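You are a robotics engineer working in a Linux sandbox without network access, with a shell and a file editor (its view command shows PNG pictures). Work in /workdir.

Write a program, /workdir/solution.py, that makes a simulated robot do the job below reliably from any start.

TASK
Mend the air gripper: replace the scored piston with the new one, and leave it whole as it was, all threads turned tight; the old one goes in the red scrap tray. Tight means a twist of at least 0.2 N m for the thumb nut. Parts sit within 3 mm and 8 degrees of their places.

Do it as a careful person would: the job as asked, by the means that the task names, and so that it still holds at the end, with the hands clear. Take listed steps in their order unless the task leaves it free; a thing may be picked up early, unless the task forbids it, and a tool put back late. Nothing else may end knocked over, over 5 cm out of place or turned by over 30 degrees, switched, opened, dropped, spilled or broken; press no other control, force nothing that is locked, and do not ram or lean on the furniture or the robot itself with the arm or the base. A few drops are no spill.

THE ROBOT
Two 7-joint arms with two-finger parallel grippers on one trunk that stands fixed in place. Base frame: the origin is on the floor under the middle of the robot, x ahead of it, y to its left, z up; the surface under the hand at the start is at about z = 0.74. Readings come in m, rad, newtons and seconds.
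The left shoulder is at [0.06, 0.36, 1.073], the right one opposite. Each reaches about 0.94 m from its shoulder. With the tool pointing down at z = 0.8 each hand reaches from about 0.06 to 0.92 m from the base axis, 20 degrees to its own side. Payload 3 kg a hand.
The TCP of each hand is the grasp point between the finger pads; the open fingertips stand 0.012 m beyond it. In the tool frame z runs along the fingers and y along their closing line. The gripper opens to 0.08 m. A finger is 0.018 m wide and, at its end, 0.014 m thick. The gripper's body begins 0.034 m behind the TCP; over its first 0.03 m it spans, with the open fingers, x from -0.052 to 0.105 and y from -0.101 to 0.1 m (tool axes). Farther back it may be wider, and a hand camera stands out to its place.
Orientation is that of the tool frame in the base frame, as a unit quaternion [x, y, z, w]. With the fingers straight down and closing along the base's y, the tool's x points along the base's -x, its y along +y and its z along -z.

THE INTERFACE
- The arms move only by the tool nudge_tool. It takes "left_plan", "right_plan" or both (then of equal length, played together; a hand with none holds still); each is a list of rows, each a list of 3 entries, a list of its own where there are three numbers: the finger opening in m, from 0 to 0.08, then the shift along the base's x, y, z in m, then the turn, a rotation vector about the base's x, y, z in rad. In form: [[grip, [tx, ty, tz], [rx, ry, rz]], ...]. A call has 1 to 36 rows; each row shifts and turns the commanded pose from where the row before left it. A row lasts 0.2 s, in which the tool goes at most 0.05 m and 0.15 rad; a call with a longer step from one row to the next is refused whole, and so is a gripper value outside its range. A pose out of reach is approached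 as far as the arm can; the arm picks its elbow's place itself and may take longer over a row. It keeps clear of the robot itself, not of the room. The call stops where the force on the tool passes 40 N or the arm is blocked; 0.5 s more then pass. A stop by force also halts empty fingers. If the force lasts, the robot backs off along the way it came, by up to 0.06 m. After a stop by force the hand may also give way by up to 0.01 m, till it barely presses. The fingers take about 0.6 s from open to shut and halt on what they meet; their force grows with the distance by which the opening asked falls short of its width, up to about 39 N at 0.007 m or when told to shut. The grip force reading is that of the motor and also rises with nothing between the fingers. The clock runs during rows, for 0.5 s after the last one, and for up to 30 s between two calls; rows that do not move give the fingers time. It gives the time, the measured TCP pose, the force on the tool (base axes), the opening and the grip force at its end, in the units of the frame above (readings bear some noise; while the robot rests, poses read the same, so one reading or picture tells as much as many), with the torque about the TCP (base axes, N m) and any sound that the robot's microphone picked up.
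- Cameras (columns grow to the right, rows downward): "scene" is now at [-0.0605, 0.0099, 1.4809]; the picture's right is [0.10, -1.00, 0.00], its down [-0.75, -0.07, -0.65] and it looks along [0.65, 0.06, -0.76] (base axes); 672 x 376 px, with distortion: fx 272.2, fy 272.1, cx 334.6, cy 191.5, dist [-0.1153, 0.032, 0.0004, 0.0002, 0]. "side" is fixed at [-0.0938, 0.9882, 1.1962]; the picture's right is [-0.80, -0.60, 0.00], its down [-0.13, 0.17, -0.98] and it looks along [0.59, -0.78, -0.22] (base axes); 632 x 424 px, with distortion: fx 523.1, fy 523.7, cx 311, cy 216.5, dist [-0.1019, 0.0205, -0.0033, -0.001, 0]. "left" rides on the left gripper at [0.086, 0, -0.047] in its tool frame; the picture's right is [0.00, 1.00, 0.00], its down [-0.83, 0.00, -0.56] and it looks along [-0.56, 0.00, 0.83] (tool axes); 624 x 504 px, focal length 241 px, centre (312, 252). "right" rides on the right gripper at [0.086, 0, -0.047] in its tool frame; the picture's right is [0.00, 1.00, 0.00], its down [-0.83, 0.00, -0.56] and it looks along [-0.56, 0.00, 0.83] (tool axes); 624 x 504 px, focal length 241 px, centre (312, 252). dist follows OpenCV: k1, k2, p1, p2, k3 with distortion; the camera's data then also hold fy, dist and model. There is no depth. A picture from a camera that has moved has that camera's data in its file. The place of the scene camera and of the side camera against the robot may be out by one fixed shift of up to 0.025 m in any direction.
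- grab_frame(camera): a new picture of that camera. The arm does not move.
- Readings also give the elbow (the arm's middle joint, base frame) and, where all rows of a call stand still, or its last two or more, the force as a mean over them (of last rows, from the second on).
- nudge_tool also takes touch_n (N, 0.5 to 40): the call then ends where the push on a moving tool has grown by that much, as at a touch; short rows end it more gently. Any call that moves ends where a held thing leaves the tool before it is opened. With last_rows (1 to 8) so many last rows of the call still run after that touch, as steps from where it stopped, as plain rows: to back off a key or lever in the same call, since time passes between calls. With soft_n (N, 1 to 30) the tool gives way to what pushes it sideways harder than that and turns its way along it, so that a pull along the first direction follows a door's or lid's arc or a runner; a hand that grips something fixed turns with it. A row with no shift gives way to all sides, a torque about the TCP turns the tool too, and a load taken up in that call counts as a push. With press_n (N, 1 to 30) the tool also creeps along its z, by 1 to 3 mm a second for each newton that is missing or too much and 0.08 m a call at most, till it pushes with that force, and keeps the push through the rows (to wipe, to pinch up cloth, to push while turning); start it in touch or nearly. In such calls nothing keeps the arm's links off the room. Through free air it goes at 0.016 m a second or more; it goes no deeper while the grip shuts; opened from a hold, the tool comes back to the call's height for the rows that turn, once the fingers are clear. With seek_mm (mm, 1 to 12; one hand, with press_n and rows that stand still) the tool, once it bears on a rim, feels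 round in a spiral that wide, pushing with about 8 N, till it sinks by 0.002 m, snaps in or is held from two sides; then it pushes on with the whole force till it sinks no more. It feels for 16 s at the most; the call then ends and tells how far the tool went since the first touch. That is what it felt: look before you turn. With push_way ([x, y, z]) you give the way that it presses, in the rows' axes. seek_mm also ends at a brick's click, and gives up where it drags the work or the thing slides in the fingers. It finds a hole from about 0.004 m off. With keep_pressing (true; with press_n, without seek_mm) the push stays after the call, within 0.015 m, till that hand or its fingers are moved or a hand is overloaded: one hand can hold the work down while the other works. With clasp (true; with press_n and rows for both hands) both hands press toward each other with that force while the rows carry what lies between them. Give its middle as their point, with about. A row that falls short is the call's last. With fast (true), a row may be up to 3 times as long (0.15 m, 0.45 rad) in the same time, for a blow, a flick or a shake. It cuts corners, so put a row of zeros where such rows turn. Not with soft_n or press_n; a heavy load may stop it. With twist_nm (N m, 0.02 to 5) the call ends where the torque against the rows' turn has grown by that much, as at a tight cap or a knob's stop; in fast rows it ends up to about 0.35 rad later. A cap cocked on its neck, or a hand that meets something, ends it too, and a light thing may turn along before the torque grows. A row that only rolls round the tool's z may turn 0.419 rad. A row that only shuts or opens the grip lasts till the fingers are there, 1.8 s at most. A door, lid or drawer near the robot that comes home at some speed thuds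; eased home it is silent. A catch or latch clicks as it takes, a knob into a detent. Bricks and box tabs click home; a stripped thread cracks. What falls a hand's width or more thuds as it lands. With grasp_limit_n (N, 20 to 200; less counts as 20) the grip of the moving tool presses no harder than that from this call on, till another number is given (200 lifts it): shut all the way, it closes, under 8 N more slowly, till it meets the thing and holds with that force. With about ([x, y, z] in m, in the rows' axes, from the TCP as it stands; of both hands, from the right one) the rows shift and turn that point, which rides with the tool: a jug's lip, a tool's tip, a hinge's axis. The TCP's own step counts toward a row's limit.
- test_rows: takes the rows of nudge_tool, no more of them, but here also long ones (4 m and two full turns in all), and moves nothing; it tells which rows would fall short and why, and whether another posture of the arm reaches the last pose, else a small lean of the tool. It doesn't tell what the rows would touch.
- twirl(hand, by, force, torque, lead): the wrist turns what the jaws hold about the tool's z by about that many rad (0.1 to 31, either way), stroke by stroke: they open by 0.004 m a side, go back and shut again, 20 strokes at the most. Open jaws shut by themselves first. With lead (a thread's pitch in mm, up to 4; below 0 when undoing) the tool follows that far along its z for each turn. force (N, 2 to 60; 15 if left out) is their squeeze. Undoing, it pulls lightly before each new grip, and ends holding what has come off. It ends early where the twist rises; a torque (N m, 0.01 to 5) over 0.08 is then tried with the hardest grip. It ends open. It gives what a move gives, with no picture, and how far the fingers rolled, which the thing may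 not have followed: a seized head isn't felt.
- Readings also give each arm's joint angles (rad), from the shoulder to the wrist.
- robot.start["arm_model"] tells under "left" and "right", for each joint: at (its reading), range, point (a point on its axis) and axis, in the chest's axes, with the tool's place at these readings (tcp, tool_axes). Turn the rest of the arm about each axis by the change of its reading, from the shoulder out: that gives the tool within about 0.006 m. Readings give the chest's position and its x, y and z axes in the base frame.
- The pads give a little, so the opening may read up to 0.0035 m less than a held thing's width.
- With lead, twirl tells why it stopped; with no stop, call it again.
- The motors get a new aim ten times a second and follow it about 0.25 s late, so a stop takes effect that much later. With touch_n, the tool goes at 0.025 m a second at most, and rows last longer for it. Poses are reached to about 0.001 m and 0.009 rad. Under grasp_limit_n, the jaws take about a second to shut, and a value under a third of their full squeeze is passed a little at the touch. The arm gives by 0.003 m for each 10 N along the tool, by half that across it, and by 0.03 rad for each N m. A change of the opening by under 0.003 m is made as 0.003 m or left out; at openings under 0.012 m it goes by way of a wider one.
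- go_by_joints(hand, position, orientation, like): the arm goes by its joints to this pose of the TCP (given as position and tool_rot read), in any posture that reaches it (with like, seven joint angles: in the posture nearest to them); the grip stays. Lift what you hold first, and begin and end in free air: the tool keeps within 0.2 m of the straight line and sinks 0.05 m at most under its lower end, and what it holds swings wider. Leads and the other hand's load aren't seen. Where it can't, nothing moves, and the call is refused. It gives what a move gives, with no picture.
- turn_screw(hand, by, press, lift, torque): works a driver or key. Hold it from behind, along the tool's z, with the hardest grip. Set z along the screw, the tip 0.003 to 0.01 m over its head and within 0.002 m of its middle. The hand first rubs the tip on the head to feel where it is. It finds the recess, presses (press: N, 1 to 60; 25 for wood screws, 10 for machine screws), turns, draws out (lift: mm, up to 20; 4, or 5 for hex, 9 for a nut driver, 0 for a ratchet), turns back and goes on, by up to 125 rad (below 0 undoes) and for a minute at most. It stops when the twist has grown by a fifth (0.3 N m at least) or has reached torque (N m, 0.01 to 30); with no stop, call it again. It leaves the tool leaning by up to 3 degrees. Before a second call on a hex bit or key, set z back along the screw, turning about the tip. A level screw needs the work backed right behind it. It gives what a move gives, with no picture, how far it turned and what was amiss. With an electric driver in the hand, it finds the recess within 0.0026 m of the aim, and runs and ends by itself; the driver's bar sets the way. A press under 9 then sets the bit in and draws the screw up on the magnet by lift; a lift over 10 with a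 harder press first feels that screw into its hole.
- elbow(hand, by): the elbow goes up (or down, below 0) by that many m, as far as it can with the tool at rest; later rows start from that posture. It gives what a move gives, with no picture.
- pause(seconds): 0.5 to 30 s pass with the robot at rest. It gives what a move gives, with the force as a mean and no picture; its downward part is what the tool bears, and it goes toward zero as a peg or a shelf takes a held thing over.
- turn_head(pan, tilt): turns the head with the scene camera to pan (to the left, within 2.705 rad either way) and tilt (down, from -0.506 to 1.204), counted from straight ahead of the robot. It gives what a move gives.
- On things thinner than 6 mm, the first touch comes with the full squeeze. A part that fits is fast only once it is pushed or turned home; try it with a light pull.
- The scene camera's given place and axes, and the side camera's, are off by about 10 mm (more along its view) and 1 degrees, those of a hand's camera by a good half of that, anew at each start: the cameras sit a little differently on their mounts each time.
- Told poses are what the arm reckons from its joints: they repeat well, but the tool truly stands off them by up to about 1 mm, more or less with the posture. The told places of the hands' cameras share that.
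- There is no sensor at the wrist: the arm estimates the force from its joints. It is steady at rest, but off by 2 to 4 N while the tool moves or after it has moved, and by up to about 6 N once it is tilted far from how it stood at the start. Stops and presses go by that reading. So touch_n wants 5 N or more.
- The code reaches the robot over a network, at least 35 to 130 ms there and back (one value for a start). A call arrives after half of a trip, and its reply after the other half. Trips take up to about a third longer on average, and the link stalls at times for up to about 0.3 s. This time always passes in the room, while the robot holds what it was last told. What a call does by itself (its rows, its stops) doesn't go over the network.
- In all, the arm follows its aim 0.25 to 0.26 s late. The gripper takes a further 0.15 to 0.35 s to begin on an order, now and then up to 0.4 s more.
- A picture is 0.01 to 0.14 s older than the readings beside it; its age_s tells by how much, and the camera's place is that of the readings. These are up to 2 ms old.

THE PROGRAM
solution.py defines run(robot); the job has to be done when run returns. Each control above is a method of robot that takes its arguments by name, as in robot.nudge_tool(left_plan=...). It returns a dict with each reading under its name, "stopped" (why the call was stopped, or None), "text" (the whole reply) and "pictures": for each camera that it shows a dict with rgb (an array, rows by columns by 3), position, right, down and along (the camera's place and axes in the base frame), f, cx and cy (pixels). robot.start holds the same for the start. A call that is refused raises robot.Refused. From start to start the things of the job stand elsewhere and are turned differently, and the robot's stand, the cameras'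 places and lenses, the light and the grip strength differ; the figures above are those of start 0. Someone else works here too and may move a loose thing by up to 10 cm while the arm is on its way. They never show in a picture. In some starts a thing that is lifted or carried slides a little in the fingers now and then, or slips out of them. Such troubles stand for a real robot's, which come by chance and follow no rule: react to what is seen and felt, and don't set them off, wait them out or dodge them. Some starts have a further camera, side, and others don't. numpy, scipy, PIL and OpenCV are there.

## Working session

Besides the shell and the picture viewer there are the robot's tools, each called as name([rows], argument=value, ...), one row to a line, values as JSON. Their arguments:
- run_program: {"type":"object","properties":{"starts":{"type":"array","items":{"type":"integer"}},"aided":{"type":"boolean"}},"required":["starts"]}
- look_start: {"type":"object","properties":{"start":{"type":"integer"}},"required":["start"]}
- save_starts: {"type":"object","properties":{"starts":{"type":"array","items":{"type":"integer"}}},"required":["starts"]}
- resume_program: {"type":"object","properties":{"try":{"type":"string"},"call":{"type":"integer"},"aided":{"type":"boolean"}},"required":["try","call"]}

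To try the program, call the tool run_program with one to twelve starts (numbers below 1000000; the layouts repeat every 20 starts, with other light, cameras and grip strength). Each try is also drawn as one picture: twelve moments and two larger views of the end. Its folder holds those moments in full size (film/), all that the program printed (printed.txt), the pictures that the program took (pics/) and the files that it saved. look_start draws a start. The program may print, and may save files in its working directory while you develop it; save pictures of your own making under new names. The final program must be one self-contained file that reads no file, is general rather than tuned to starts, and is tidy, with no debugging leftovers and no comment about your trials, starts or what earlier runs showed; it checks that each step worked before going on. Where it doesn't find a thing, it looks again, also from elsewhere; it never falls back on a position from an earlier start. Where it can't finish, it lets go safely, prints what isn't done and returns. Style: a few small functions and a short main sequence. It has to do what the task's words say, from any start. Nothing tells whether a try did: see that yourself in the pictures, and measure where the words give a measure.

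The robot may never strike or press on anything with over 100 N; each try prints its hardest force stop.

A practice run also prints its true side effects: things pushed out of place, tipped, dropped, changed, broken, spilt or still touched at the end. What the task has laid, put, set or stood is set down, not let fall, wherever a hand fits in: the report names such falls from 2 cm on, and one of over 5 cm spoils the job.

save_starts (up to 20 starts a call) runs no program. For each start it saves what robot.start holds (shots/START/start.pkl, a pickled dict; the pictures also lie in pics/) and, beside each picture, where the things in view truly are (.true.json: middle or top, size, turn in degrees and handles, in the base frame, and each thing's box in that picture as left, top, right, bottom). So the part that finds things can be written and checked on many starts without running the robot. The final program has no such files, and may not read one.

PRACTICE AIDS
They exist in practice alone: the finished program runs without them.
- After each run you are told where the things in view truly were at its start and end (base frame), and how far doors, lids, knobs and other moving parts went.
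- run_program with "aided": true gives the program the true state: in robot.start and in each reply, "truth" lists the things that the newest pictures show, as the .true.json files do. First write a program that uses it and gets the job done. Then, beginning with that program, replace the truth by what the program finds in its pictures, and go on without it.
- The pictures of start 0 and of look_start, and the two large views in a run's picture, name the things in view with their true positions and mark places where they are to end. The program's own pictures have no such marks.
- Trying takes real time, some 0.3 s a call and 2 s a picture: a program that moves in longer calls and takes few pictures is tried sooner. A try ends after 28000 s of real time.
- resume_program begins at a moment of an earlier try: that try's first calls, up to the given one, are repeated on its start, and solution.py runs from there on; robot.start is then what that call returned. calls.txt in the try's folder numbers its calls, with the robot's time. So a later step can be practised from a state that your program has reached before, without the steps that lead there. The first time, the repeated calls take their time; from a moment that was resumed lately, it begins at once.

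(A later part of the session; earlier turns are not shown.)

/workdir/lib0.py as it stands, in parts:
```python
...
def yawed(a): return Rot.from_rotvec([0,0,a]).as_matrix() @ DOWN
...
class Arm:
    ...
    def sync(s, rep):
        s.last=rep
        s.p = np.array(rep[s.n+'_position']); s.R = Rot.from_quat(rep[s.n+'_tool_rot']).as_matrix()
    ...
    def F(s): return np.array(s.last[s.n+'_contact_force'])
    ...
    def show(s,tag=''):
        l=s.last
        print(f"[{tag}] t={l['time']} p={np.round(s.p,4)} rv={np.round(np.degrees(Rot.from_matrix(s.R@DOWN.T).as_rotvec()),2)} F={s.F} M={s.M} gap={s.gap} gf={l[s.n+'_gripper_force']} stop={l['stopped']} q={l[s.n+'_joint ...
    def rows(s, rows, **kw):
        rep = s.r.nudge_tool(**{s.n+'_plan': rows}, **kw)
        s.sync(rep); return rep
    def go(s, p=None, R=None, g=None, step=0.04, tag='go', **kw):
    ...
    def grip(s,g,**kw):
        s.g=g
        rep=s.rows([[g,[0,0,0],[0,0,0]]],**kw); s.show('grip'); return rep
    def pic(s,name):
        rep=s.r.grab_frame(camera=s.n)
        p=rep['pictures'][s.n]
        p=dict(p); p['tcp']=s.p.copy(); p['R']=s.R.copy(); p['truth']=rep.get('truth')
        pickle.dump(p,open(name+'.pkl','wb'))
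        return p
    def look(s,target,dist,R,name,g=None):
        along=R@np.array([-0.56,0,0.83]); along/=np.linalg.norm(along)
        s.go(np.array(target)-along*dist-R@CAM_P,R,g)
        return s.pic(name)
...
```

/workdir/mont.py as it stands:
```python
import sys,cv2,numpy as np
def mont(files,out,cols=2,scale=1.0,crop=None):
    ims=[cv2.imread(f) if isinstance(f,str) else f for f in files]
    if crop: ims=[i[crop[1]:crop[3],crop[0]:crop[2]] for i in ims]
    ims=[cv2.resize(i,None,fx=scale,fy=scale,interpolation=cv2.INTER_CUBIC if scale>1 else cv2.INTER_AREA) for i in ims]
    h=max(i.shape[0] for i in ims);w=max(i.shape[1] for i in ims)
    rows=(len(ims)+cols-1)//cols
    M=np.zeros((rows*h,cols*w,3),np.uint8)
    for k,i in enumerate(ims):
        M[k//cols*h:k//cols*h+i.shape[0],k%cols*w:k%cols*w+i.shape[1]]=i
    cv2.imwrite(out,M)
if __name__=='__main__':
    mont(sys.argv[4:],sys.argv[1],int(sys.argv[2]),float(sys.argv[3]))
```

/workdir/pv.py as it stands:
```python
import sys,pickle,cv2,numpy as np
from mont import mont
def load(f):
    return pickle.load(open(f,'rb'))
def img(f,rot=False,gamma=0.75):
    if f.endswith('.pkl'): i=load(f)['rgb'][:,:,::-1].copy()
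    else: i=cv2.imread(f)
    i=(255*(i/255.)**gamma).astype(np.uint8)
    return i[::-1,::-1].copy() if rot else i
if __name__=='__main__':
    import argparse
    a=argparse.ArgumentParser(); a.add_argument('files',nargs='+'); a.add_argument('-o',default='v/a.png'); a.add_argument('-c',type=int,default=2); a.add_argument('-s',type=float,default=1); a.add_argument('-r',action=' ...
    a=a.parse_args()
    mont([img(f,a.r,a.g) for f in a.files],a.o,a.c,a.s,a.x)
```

View /workdir/v/a.png

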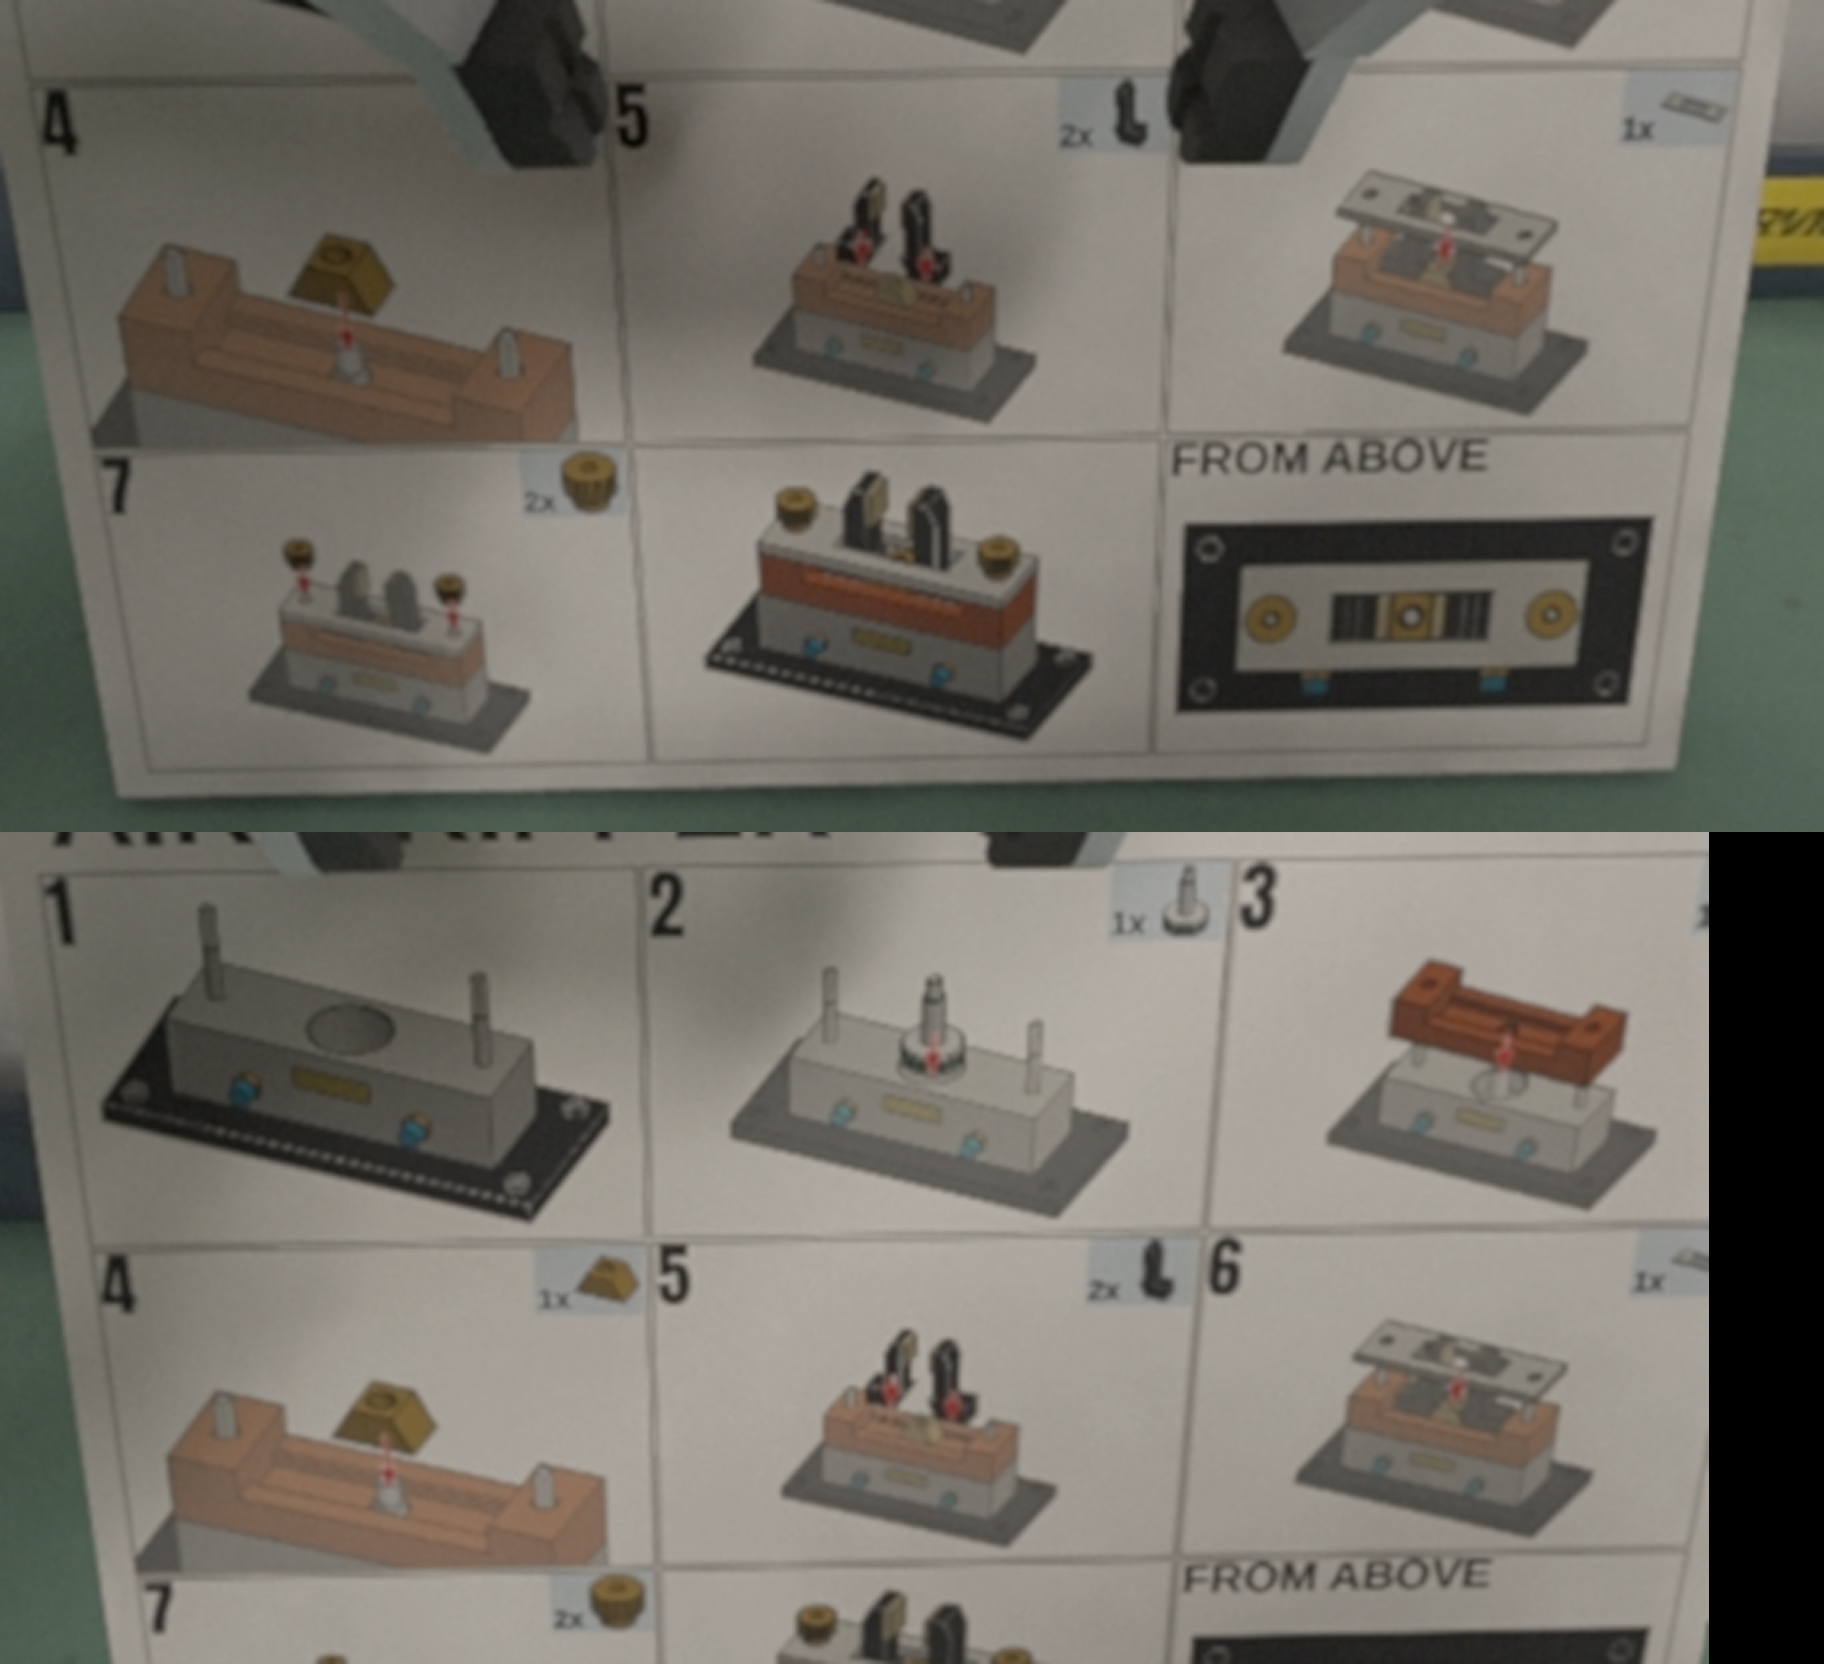

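View /workdir/v/b.png

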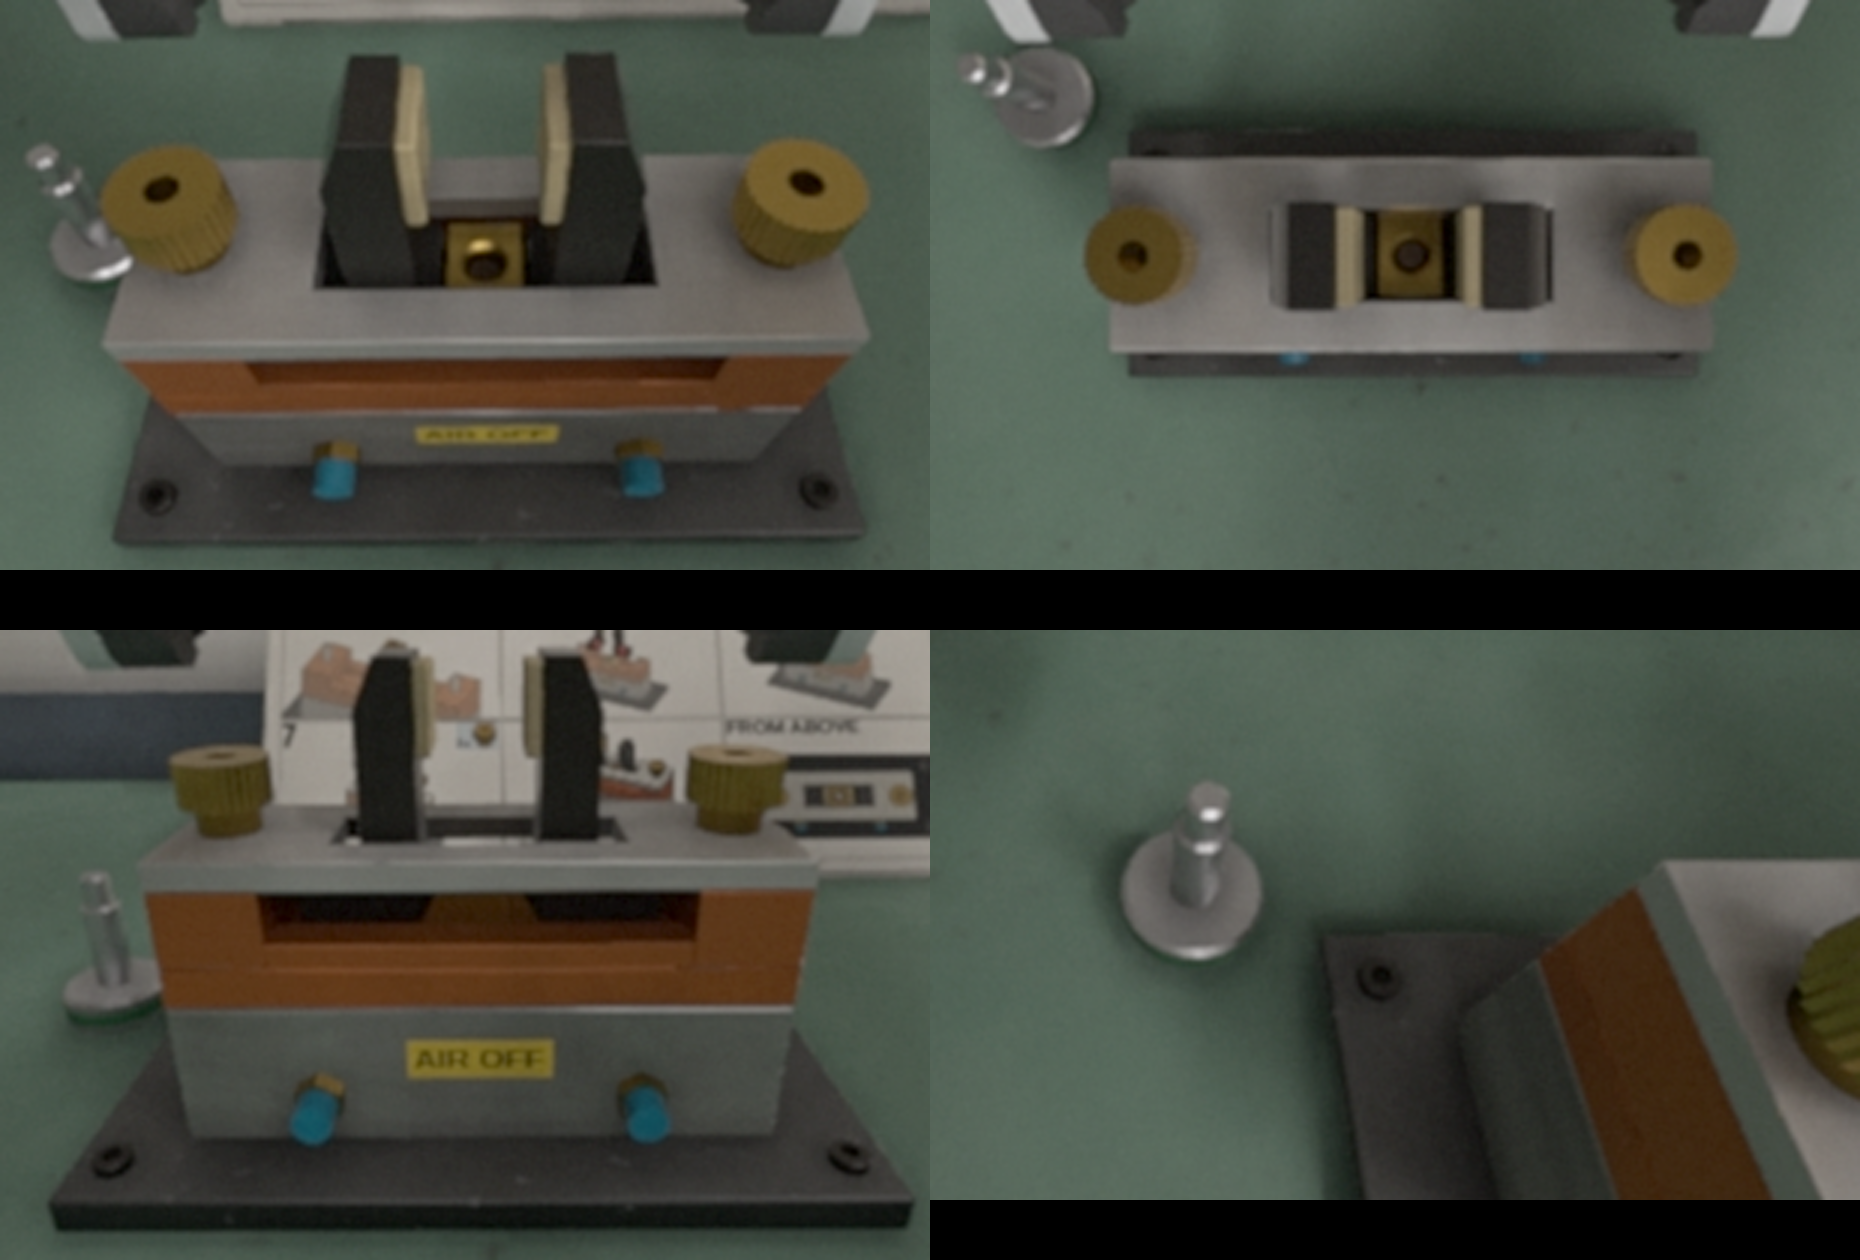

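```bash
cd /workdir; cat >> lib0.py <<'E'
def short(rep):
    keep=[l for l in rep['text'].split('\n') if not l.startswith(('left','right','chest','head','time'))]
    return ' | '.join(keep)[:600]
def tshow(robot,tag='',cam='scene',names=None):
    rep=robot.grab_frame(camera=cam)
    t=rep['truth']
    print('  TRUTH',tag,'; '.join(f"{x['name']} {x.get('centre')} y{x.get('yaw')} t{x.get('tilt')}" for x in t if 'centre' in x and x['name'] not in ('leaflet','red scrap tray') and (names is None or any(n in x['name'] for n in names))))
    return rep
def aim(along,up=(0,0,1)):
    """tool orientation whose camera looks along `along`, the hand body being toward `up` in the picture"""
    a=np.array(along,float); a/=np.linalg.norm(a)
    d=np.array(up,float); d-=a*(d@a); d/=np.linalg.norm(d)
    r=np.cross(d,a)
    ta=np.array([-0.5612,0,0.8277]); td=np.array([-0.8277,0,-0.5612]); tr=np.array([0,1.0,0])
    return np.column_stack([r,d,a])@np.column_stack([tr,td,ta]).T
def rotv(v): return Rot.from_rotvec(v).as_matrix()
E
cat lib0.py > solution.py; cat >> solution.py <<'E'
def run(robot):
    L=Arm(robot,'left'); Rr=Arm(robot,'right')
    Rr.go([0.45,-0.4,1.05])
    L.go([0.45,0.1,1.0],yawed(0),g=0.034)
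    Rr.look([0.45,0.1,1.04],0.3,aim([0,1,0]),'h0')
    L.go([0.45,0.1,1.0],yawed(-np.pi/2))
    Rr.pic('h1')
    Rr.go([0.45,-0.3,1.0])
    Rr.look([0.57,0.1,0.86],0.3,aim([0.5,0.8,-0.2]),'h2')
    L.go([0.57,0.12,0.92],yawed(-np.pi/2),g=0.04)
    L.go([0.57,0.12,0.858],touch_n=8)
    L.pic('n0'); Rr.pic('h3')
    for k in range(3):
        rep=robot.twirl(hand='left',by=-6.28,force=30,lead=-1.5)
        L.sync(rep); L.show('twirl'); print(short(rep))
        tshow(robot,'',names=['nut'])
        L.pic(f'n{k+1}'); Rr.pic(f'h{k+4}')
E
```

```text
(no output)
```

run_program(starts=[19], aided=true)

```text
start 19: the program ran to its end; ended at 46 s after 25 calls; force stops 1, the hardest at 46 N; side effects: gr nut0 is still touched; picture: runs/003_start19/film.png
truly, at the start (base frame, m): new piston middle [0.633, 0.198, 0.77], turned 156.0 degrees; guide plate middle [0.57, 0.05, 0.813], turned -90.0 degrees; brass wedge middle [0.57, 0.05, 0.82], turned -90.0 degrees; gripper jaw middle [0.57, 0.019, 0.847], turned -90.0 degrees; gripper jaw middle [0.57, 0.08, 0.847], turned 90.0 degrees; cover plate middle [0.57, 0.05, 0.834], turned -90.0 degrees; thumb nut middle [0.57, 0.12, 0.848], turned -90.0 degrees; thumb nut middle [0.57, -0.02, 0.848], turned -90.0 degrees; scrap top [0.56, -0.29, 0.744], turned -90.0 degrees; leaflet middle [0.868, -0.028, 0.873], turned -89.0 degrees; red scrap tray middle [0.56, -0.29, 0.757], turned -90.0 degrees
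truly, at the end (base frame, m): new piston middle [0.633, 0.198, 0.77], turned 156.0 degrees; guide plate middle [0.57, 0.05, 0.813], turned -90.0 degrees; brass wedge middle [0.57, 0.049, 0.82], turned -90.0 degrees; gripper jaw middle [0.57, 0.019, 0.847], turned -90.0 degrees; gripper jaw middle [0.57, 0.08, 0.847], turned 90.0 degrees; cover plate middle [0.57, 0.05, 0.834], turned -90.0 degrees; thumb nut middle [0.57, 0.12, 0.849], turned 123.0 degrees; thumb nut middle [0.57, -0.02, 0.848], turned -89.0 degrees; scored piston middle [0.57, 0.049, 0.794], turned -90.0 degrees; scrap top [0.56, -0.29, 0.744], turned -90.0 degrees; leaflet middle [0.868, -0.028, 0.873], turned -89.0 degrees; red scrap tray middle [0.56, -0.29, 0.757], turned -90.0 degrees
 5.3  0.1] M=[-0.52  0.05 -0.21] gap=0.08 gf=0.1 stop=None q=[1.262, -0.581, -0.864, 2.621, 0.801, 0.635, -1.772]
[go] t=10.7 p=[0.4508 0.1007 1.0003] rv=[ -0.38   0.13 -90.32] F=[-1.6 -1.8 -0.4] M=[ 0.3  -0.21  0.12] gap=0.0338 gf=0.1 stop=None q=[0.37, -0.143, 0.213, 2.428, 0.047, 0.857, -1.026]
[go] t=12.7 p=[ 0.4499 -0.3003  1.0004] rv=[ 43.2  -43.86  81.81] F=[-1.6  5.8  2.8] M=[-0.83  0.1  -0.01] gap=0.08 gf=0.1 stop=None q=[1.007, -0.595, -1.204, 2.667, 0.548, 0.901, -2.049]
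[go] t=14.8 p=[ 0.465  -0.068   0.9484] rv=[ 22.27 -39.77  55.31] F=[-0.5  2.5  1. ] M=[-0.37  0.04 -0.08] gap=0.08 gf=0.0 stop=None q=[2.286, -0.819, -1.496, 2.608, 1.112, -0.506, -1.782]
[go] t=16.4 p=[0.5697 0.12   0.9191] rv=[ -0.13   0.13 -89.68] F=[-0.1 -1.  -0.5] M=[0.18 0.08 0.09] gap=0.0398 gf=0.0 stop=None q=[0.297, 0.257, 0.145, 2.161, -0.052, 0.73, -1.089]
[go] t=19.5 p=[0.5709 0.1201 0.8587] rv=[  0.    -0.13 -89.68] F=[ 1.4 -0.1  0.7] M=[0.05 0.22 0.15] gap=0.0398 gf=0.2 stop=None q=[0.304, 0.377, 0.133, 2.171, -0.087, 0.595, -1.066]
[twirl] t=38.6 p=[0.5895 0.1217 0.8638] rv=[ 0.69 -1.03 -0.46] F=[ 5.4 -1.9 -1.5] M=[0.26 0.27 0.39] gap=0.0592 gf=0.2 stop=the force on the tool passed its limit at 46 N (the readings are from after the stop); the commanded pose is now the measured one q=[0.641, 0.407, -0.215, 2.117, 0.113, 0.62, 0.344]
stops so far: 1, the hardest at 46 N | stopped: the force on the tool passed its limit at 46 N (the readings are from after the stop); the commanded pose is now the measured one | fingers rolled: -3.491 | strokes: 2
  TRUTH  thumb nut [0.57, 0.12, 0.849] y112.0 t0; thumb nut [0.57, -0.02, 0.848] y-89.0 t0
[twirl] t=42.9 p=[0.5914 0.1208 0.8629] rv=[ 0.57 -0.92 -0.69] F=[ 2.   0.6 -0.7] M=[-0.07  0.13  0.1 ] gap=0.0 gf=1.8 stop=the jaws are shut, and hold nothing q=[0.635, 0.414, -0.209, 2.107, 0.117, 0.623, 0.337]
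stops so far: 1, the hardest at 46 N | fingers rolled: 0.0 | strokes: 0 | stopped: the jaws are shut, and hold nothing
  TRUTH  thumb nut [0.57, 0.12, 0.849] y123.0 t0; thumb nut [0.57, -0.02, 0.848] y-89.0 t0
[twirl] t=45.5 p=[0.5914 0.1208 0.8629] rv=[ 0.57 -0.92 -0.69] F=[ 1.9  0.6 -0.7] M=[-0.06  0.15  0.08] gap=0.0 gf=1.8 stop=the jaws are shut, and hold nothing q=[0.635, 0.414, -0.209, 2.107, 0.117, 0.623, 0.337]
stops so far: 1, the hardest at 46 N | fingers rolled: 0.0 | strokes: 0 | stopped: the jaws are shut, and hold nothing
  TRUTH  thumb nut [0.57, 0.12, 0.849] y123.0 t0; thumb nut [0.57, -0.02, 0.848] y-89.0 t0
```

```bash
cd /workdir; R=runs/003_start19; python3 pv.py $R/h{0,1,3,4}.pkl $R/n{0,1}.pkl -r -c 3 -o v/a.png
```

```text
(no output)
```

View /workdir/v/a.png

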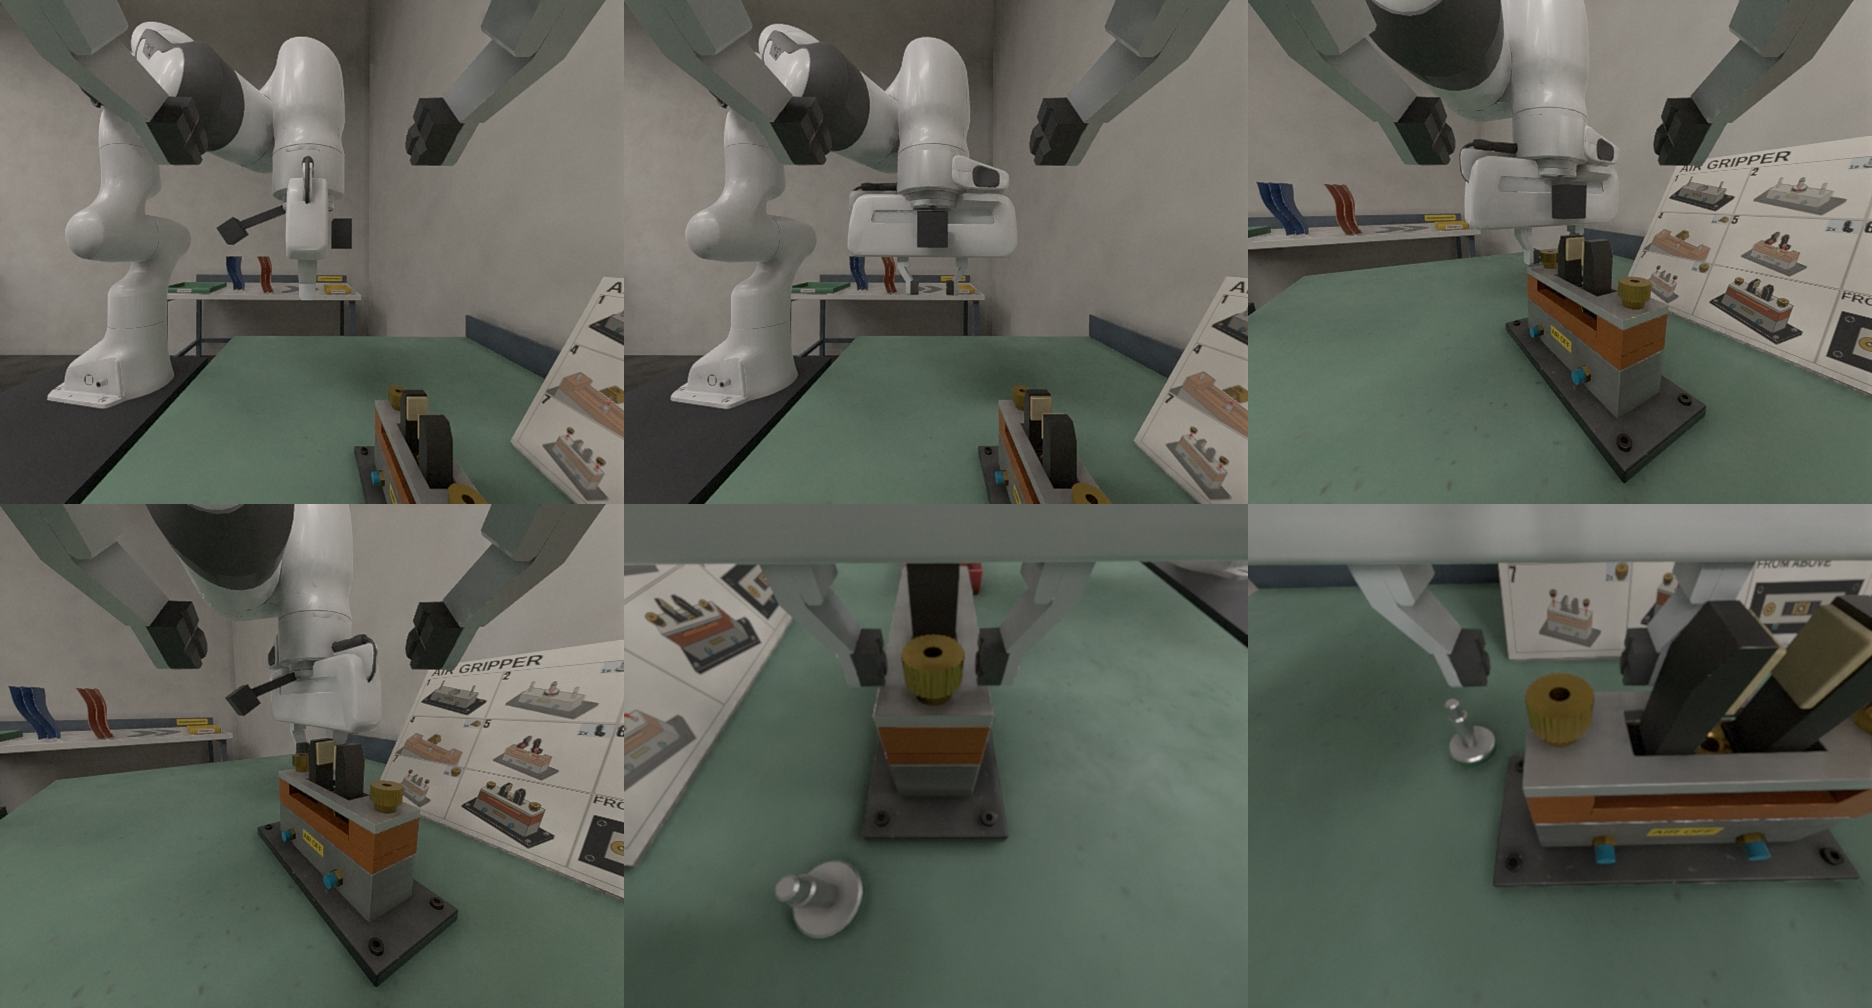

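```bash
cd /workdir; cat lib0.py > solution.py; cat >> solution.py <<'E'
def run(robot):
    L=Arm(robot,'left'); Rr=Arm(robot,'right')
    Rr.go([0.45,-0.4,1.05])
    L.go([0.57,0.12,0.95],yawed(np.radians(-140)),g=0.04)
    L.go([0.57,0.12,0.858],touch_n=8)
    for k in range(8):
        rep=robot.twirl(hand='left',by=-6.98,force=30,lead=-1.5)
        L.sync(rep); L.show('twirl'); print(short(rep))
        tshow(robot,'',names=['nut'])
        L.pic(f'n{k+1}')
        if rep['stopped']: break
        L.go(R=yawed(np.radians(-140)),g=0.036)
E
```

```text
(no output)
```

run_program(starts=[19], aided=true)

```text
start 19: the program ran to its end; ended at 253 s after 26 calls; force stops 0; side effects: gr nut0 is still touched; picture: runs/004_start19/film.png
truly, at the start (base frame, m): new piston middle [0.633, 0.198, 0.77], turned 156.0 degrees; guide plate middle [0.57, 0.05, 0.813], turned -90.0 degrees; brass wedge middle [0.57, 0.05, 0.82], turned -90.0 degrees; gripper jaw middle [0.57, 0.019, 0.847], turned -90.0 degrees; gripper jaw middle [0.57, 0.08, 0.847], turned 90.0 degrees; cover plate middle [0.57, 0.05, 0.834], turned -90.0 degrees; thumb nut middle [0.57, 0.12, 0.848], turned -90.0 degrees; thumb nut middle [0.57, -0.02, 0.848], turned -90.0 degrees; scrap top [0.56, -0.29, 0.744], turned -90.0 degrees; leaflet middle [0.868, -0.028, 0.873], turned -89.0 degrees; red scrap tray middle [0.56, -0.29, 0.757], turned -90.0 degrees
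truly, at the end (base frame, m): new piston middle [0.633, 0.198, 0.77], turned 156.0 degrees; guide plate middle [0.57, 0.05, 0.813], turned -90.0 degrees; brass wedge middle [0.57, 0.05, 0.82], turned -90.0 degrees; gripper jaw middle [0.57, 0.019, 0.847], turned -90.0 degrees; gripper jaw middle [0.57, 0.08, 0.847], turned 90.0 degrees; cover plate middle [0.57, 0.05, 0.834], turned -90.0 degrees; thumb nut middle [0.57, 0.119, 0.861], turned 84.0 degrees; thumb nut middle [0.57, -0.02, 0.848], turned -90.0 degrees; scored piston middle [0.57, 0.05, 0.794], turned -90.0 degrees; scrap top [0.56, -0.29, 0.744], turned -90.0 degrees; leaflet middle [0.868, -0.028, 0.873], turned -89.0 degrees; red scrap tray middle [0.56, -0.29, 0.757], turned -90.0 degrees
 1.5 0.1] M=[-0.14  0.22  0.06] gap=0.036 gf=0.1 stop=None q=[1.707, 1.477, -1.515, 2.054, 1.503, 1.473, 2.072]
[twirl] t=106.9 p=[0.5699 0.1201 0.8613] rv=[ 0.34  0.11 -1.72] F=[1.3 0.2 1.1] M=[0.03 0.1  0.13] gap=0.0384 gf=0.0 stop=None q=[1.375, 0.621, -0.944, 2.126, 0.735, 0.771, -0.075]
fingers rolled: -6.981 | strokes: 4
  TRUTH  thumb nut [0.57, 0.12, 0.851] y-17.0 t0; thumb nut [0.57, -0.02, 0.848] y-90.0 t0
[go] t=111.4 p=[0.5698 0.1202 0.8614] rv=[  -0.     -0.   -140.12] F=[1.4 0.8 0.3] M=[-0.05  0.2   0.03] gap=0.0356 gf=0.0 stop=None q=[0.956, 0.422, -0.511, 2.164, 0.344, 0.634, -2.243]
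[twirl] t=136.9 p=[0.5697 0.1199 0.8627] rv=[ 0.    0.12 80.18] F=[ 0.  -0.6 -0.5] M=[0.04 0.06 0.09] gap=0.039 gf=0.2 stop=None q=[1.295, 0.555, -0.857, 2.136, 0.648, 0.73, 1.403]
fingers rolled: -6.981 | strokes: 3
  TRUTH  thumb nut [0.57, 0.12, 0.853] y23.0 t0; thumb nut [0.57, -0.02, 0.848] y-90.0 t0
[go] t=139.8 p=[0.5697 0.1192 0.8633] rv=[ -0.15   0.3  138.67] F=[ 0.7 -1.5  0.1] M=[0.29 0.07 0.04] gap=0.036 gf=0.0 stop=None q=[1.705, 1.424, -1.497, 2.061, 1.478, 1.436, 2.073]
[twirl] t=187.1 p=[0.5694 0.1202 0.8646] rv=[-0.11 -0.34 -1.15] F=[ 0.1 -0.5  0.9] M=[0.04 0.02 0.06] gap=0.0388 gf=0.0 stop=None q=[1.353, 0.586, -0.918, 2.138, 0.703, 0.747, -0.049]
fingers rolled: -6.981 | strokes: 4
  TRUTH  thumb nut [0.57, 0.12, 0.854] y65.0 t0; thumb nut [0.57, -0.02, 0.848] y-90.0 t0
[go] t=191.6 p=[0.5697 0.1202 0.8642] rv=[  -0.      0.3  -140.12] F=[ 0.7 -0.4 -0.9] M=[0.15 0.17 0.12] gap=0.0358 gf=0.1 stop=None q=[0.937, 0.412, -0.49, 2.164, 0.316, 0.637, -2.222]
[twirl] t=217.1 p=[0.5697 0.1198 0.8658] rv=[ 0.25 -0.12 80.34] F=[ 0.3 -0.1 -0.6] M=[ 0.1  -0.17  0.01] gap=0.0388 gf=0.0 stop=None q=[1.285, 0.541, -0.846, 2.138, 0.614, 0.726, 1.429]
fingers rolled: -6.981 | strokes: 3
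  TRUTH  thumb nut [0.57, 0.12, 0.855] y105.0 t0; thumb nut [0.57, -0.02, 0.848] y-90.0 t0
[go] t=220.6 p=[0.5699 0.1199 0.8661] rv=[  0.3   -0.15 138.63] F=[ 1.4 -0.7  0.1] M=[0.02 0.05 0.03] gap=0.0358 gf=0.1 stop=None q=[1.705, 1.477, -1.529, 2.056, 1.503, 1.491, 2.072]
[twirl] t=252.7 p=[0.5701 0.12   0.8724] rv=[  0.55   0.   118.5 ] F=[ 1.3 -1.2 -0.4] M=[ 0.04  0.08 -0.01] gap=0.025 gf=26.6 stop=it has come off its thread and is still held q=[1.642, 1.028, -1.318, 2.075, 1.164, 1.124, 1.803]
fingers rolled: -5.934 | strokes: 3 | stopped: it has come off its thread and is still held
  TRUTH  thumb nut [0.57, 0.119, 0.861] y84.0 t1; thumb nut [0.57, -0.02, 0.848] y-90.0 t0
```

```bash
cd /workdir; head -12 runs/004_start19/printed.txt
```

```text
[go] t=2.5 p=[ 0.4501 -0.3989  1.0498] rv=[ 0.23 -0.11  0.  ] F=[-1.5  1.8  0.9] M=[-0.2  -0.07  0.2 ] gap=0.08 gf=0.0 stop=None q=[0.04, -0.459, -0.136, 2.592, -0.068, 1.004, -0.044]
[go] t=6.8 p=[0.5698 0.1207 0.9497] rv=[  -0.3     0.3  -139.76] F=[ 1.9 -0.6 -1.1] M=[0.11 0.23 0.14] gap=0.04 gf=0.0 stop=None q=[0.271, 0.204, 0.171, 2.143, -0.051, 0.803, -1.965]
[go] t=11.1 p=[0.57   0.1201 0.8575] rv=[  -0.3     0.3  -140.12] F=[ 2.  -0.9  0.4] M=[0.11 0.2  0.01] gap=0.04 gf=0.1 stop=None q=[0.279, 0.382, 0.157, 2.168, -0.105, 0.604, -1.932]
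[twirl] t=57.1 p=[0.5701 0.1204 0.8607] rv=[ 0.48 -0.72 60.83] F=[ 1.3 -0.1  1.1] M=[0.04 0.11 0.06] gap=0.0392 gf=0.2 stop=None q=[0.878, 0.407, -0.431, 2.166, 0.265, 0.621, 1.323]
fingers rolled: -6.981 | strokes: 5
  TRUTH  thumb nut [0.57, 0.12, 0.85] y-60.0 t0; thumb nut [0.57, -0.02, 0.848] y-90.0 t0
[go] t=60.5 p=[0.5705 0.1197 0.8604] rv=[  0.15  -0.89 138.31] F=[2.5 1.5 0.1] M=[-0.14  0.22  0.06] gap=0.036 gf=0.1 stop=None q=[1.707, 1.477, -1.515, 2.054, 1.503, 1.473, 2.072]
[twirl] t=106.9 p=[0.5699 0.1201 0.8613] rv=[ 0.34  0.11 -1.72] F=[1.3 0.2 1.1] M=[0.03 0.1  0.13] gap=0.0384 gf=0.0 stop=None q=[1.375, 0.621, -0.944, 2.126, 0.735, 0.771, -0.075]
fingers rolled: -6.981 | strokes: 4
  TRUTH  thumb nut [0.57, 0.12, 0.851] y-17.0 t0; thumb nut [0.57, -0.02, 0.848] y-90.0 t0
[go] t=111.4 p=[0.5698 0.1202 0.8614] rv=[  -0.     -0.   -140.12] F=[1.4 0.8 0.3] M=[-0.05  0.2   0.03] gap=0.0356 gf=0.0 stop=None q=[0.956, 0.422, -0.511, 2.164, 0.344, 0.634, -2.243]
[twirl] t=136.9 p=[0.5697 0.1199 0.8627] rv=[ 0.    0.12 80.18] F=[ 0.  -0.6 -0.5] M=[0.04 0.06 0.09] gap=0.039 gf=0.2 stop=None q=[1.295, 0.555, -0.857, 2.136, 0.648, 0.73, 1.403]
```

```bash
cd /workdir; cat lib0.py > solution.py; cat >> solution.py <<'E'
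Z=[0,0,0]
def run(robot):
    L=Arm(robot,'left'); Rr=Arm(robot,'right')
    Rr.go([0.45,-0.4,1.05])
    L.go([0.57,0.12,0.95],yawed(np.radians(-140)),g=0.036)
    tp=[0.57,0.12,0.87]
    for k in range(4): L.go(tp,yawed(np.radians(-140)))
    L.rows([[0.036,Z,Z]]*3); L.show('still')
    tp=[0.57,0.12,0.858]
    for k in range(3): L.go(tp,yawed(np.radians(-140)))
    a=np.radians(100)/5; dz=0.00125*a/2/np.pi
    L.grip(0.0)
    for k in range(4):
        L.rows([[0,Z,[0,0,0.03]]]+[[0,Z,Z]]*2); L.show('twist')
    L.go(R=yawed(np.radians(-40))); 
    for k in range(26):
        L.rows([[0.034,Z,Z]]+[[0.034,Z,[0,0,-a]]]*5+[[0.034,Z,Z]]+[[0,Z,Z]]+[[0,[0,0,dz],[0,0,a]]]*5); L.show(f'stroke{k}')
        z0=L.p[2]; f0=L.F
        if k<2 or k>17:
            L.rows([[0,[0,0,0.003],Z]]); L.show('   pull')
            if L.p[2]-z0>0.002 and L.F[2]-f0[2]>-4: break
            L.rows([[0,[0,0,-0.003],Z]])
    tshow(robot,'',names=['nut'])
    L.g=0
    L.go(L.p+[0,0,0.03]); L.pic('n1')
    tshow(robot,'',names=['nut'])
E
```

```text
(no output)
```

run_program(starts=[19], aided=true)

```text
start 19: the program ran to its end; ended at 131 s after 50 calls; force stops 0; side effects: gr nut0 is still touched; picture: runs/005_start19/film.png
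truly, at the start (base frame, m): new piston middle [0.633, 0.198, 0.77], turned 156.0 degrees; guide plate middle [0.57, 0.05, 0.813], turned -90.0 degrees; brass wedge middle [0.57, 0.05, 0.82], turned -90.0 degrees; gripper jaw middle [0.57, 0.019, 0.847], turned -90.0 degrees; gripper jaw middle [0.57, 0.08, 0.847], turned 90.0 degrees; cover plate middle [0.57, 0.05, 0.834], turned -90.0 degrees; thumb nut middle [0.57, 0.12, 0.848], turned -90.0 degrees; thumb nut middle [0.57, -0.02, 0.848], turned -90.0 degrees; scrap top [0.56, -0.29, 0.744], turned -90.0 degrees; leaflet middle [0.868, -0.028, 0.873], turned -89.0 degrees; red scrap tray middle [0.56, -0.29, 0.757], turned -90.0 degrees
truly, at the end (base frame, m): new piston middle [0.633, 0.198, 0.77], turned 156.0 degrees; guide plate middle [0.57, 0.05, 0.813], turned -90.0 degrees; brass wedge middle [0.57, 0.05, 0.82], turned -90.0 degrees; gripper jaw middle [0.57, 0.019, 0.847], turned -90.0 degrees; gripper jaw middle [0.57, 0.08, 0.847], turned 90.0 degrees; cover plate middle [0.57, 0.05, 0.834], turned -90.0 degrees; thumb nut middle [0.571, 0.12, 0.89], turned -52.0 degrees; thumb nut middle [0.57, -0.02, 0.848], turned -90.0 degrees; scrap top [0.56, -0.29, 0.744], turned -90.0 degrees; leaflet middle [0.868, -0.028, 0.873], turned -89.0 degrees; red scrap tray middle [0.56, -0.29, 0.757], turned -90.0 degrees
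175, 0.045, 0.611, -0.286]
[stroke13] t=92.8 p=[0.5697 0.1201 0.865 ] rv=[  0.     0.23 -39.99] F=[-2.6  1.5 -0.5] M=[0.03 0.19 0.08] gap=0.0244 gf=46.5 stop=None q=[0.511, 0.361, -0.072, 2.171, 0.045, 0.614, -0.29]
[stroke14] t=97.4 p=[0.5694 0.1201 0.8651] rv=[  0.     0.12 -39.73] F=[-2.9 -0.2 -0.6] M=[0.25 0.11 0.1 ] gap=0.0244 gf=46.1 stop=None q=[0.51, 0.36, -0.07, 2.175, 0.047, 0.611, -0.286]
[stroke15] t=102.0 p=[0.5691 0.1203 0.8656] rv=[ -0.12   0.12 -39.99] F=[-3.7  3.   0.9] M=[ 0.09 -0.09  0.01] gap=0.0248 gf=45.8 stop=None q=[0.504, 0.358, -0.065, 2.173, 0.044, 0.614, -0.29]
[stroke16] t=106.9 p=[0.5694 0.12   0.8664] rv=[ -0.12   0.12 -39.77] F=[-1.7  0.5  1.2] M=[0.12 0.13 0.  ] gap=0.0244 gf=45.8 stop=None q=[0.504, 0.358, -0.065, 2.173, 0.044, 0.616, -0.284]
[stroke17] t=111.0 p=[0.5693 0.1201 0.8664] rv=[  0.     0.23 -40.13] F=[-3.1 -0.4  0. ] M=[ 0.13 -0.05  0.14] gap=0.0244 gf=45.7 stop=None q=[0.504, 0.358, -0.063, 2.171, 0.038, 0.618, -0.286]
[stroke18] t=115.6 p=[0.5694 0.1204 0.8674] rv=[  0.     0.12 -39.73] F=[-2.7  0.9  0.6] M=[0.15 0.02 0.05] gap=0.0248 gf=46.4 stop=None q=[0.51, 0.354, -0.068, 2.173, 0.042, 0.616, -0.283]
[   pull] t=116.4 p=[0.5694 0.1203 0.8674] rv=[  0.     0.12 -39.88] F=[-2.   0.  -7.2] M=[0.04 0.05 0.08] gap=0.0248 gf=45.7 stop=None q=[0.51, 0.354, -0.068, 2.175, 0.04, 0.616, -0.284]
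[stroke19] t=122.0 p=[0.5694 0.1202 0.8679] rv=[ -0.12   0.12 -39.99] F=[-3.9  3.2  2.7] M=[0.1  0.   0.15] gap=0.0244 gf=46.4 stop=None q=[0.503, 0.354, -0.063, 2.173, 0.042, 0.62, -0.288]
[   pull] t=122.8 p=[0.5694 0.1202 0.8679] rv=[ -0.23   0.23 -39.88] F=[-3.2  0.6 -5.5] M=[-0.02  0.01  0.12] gap=0.0244 gf=46.0 stop=None q=[0.503, 0.354, -0.063, 2.173, 0.044, 0.621, -0.286]
[stroke20] t=128.5 p=[0.57   0.1198 0.8682] rv=[ -0.12   0.35 -39.88] F=[-3.3  3.7 -0.4] M=[-0.06  0.09 -0.02] gap=0.0244 gf=45.6 stop=None q=[0.508, 0.356, -0.066, 2.168, 0.044, 0.625, -0.288]
[   pull] t=129.4 p=[0.5709 0.1197 0.8712] rv=[ -0.12   0.12 -40.13] F=[ 0.2  0.  -0.2] M=[-0.04  0.05  0.11] gap=0.0244 gf=46.3 stop=None q=[0.506, 0.351, -0.066, 2.168, 0.042, 0.627, -0.29]
  TRUTH  thumb nut [0.571, 0.119, 0.86] y-52.0 t0; thumb nut [0.57, -0.02, 0.848] y-90.0 t0
[go] t=130.3 p=[0.5705 0.1201 0.901 ] rv=[ -0.12   0.12 -40.13] F=[ 0.9  1.2 -0.5] M=[-0.09  0.12  0.09] gap=0.0244 gf=45.9 stop=None q=[0.506, 0.288, -0.066, 2.166, 0.033, 0.691, -0.283]
  TRUTH  thumb nut [0.571, 0.12, 0.889] y-52.0 t0; thumb nut [0.57, -0.02, 0.848] y-90.0 t0
```

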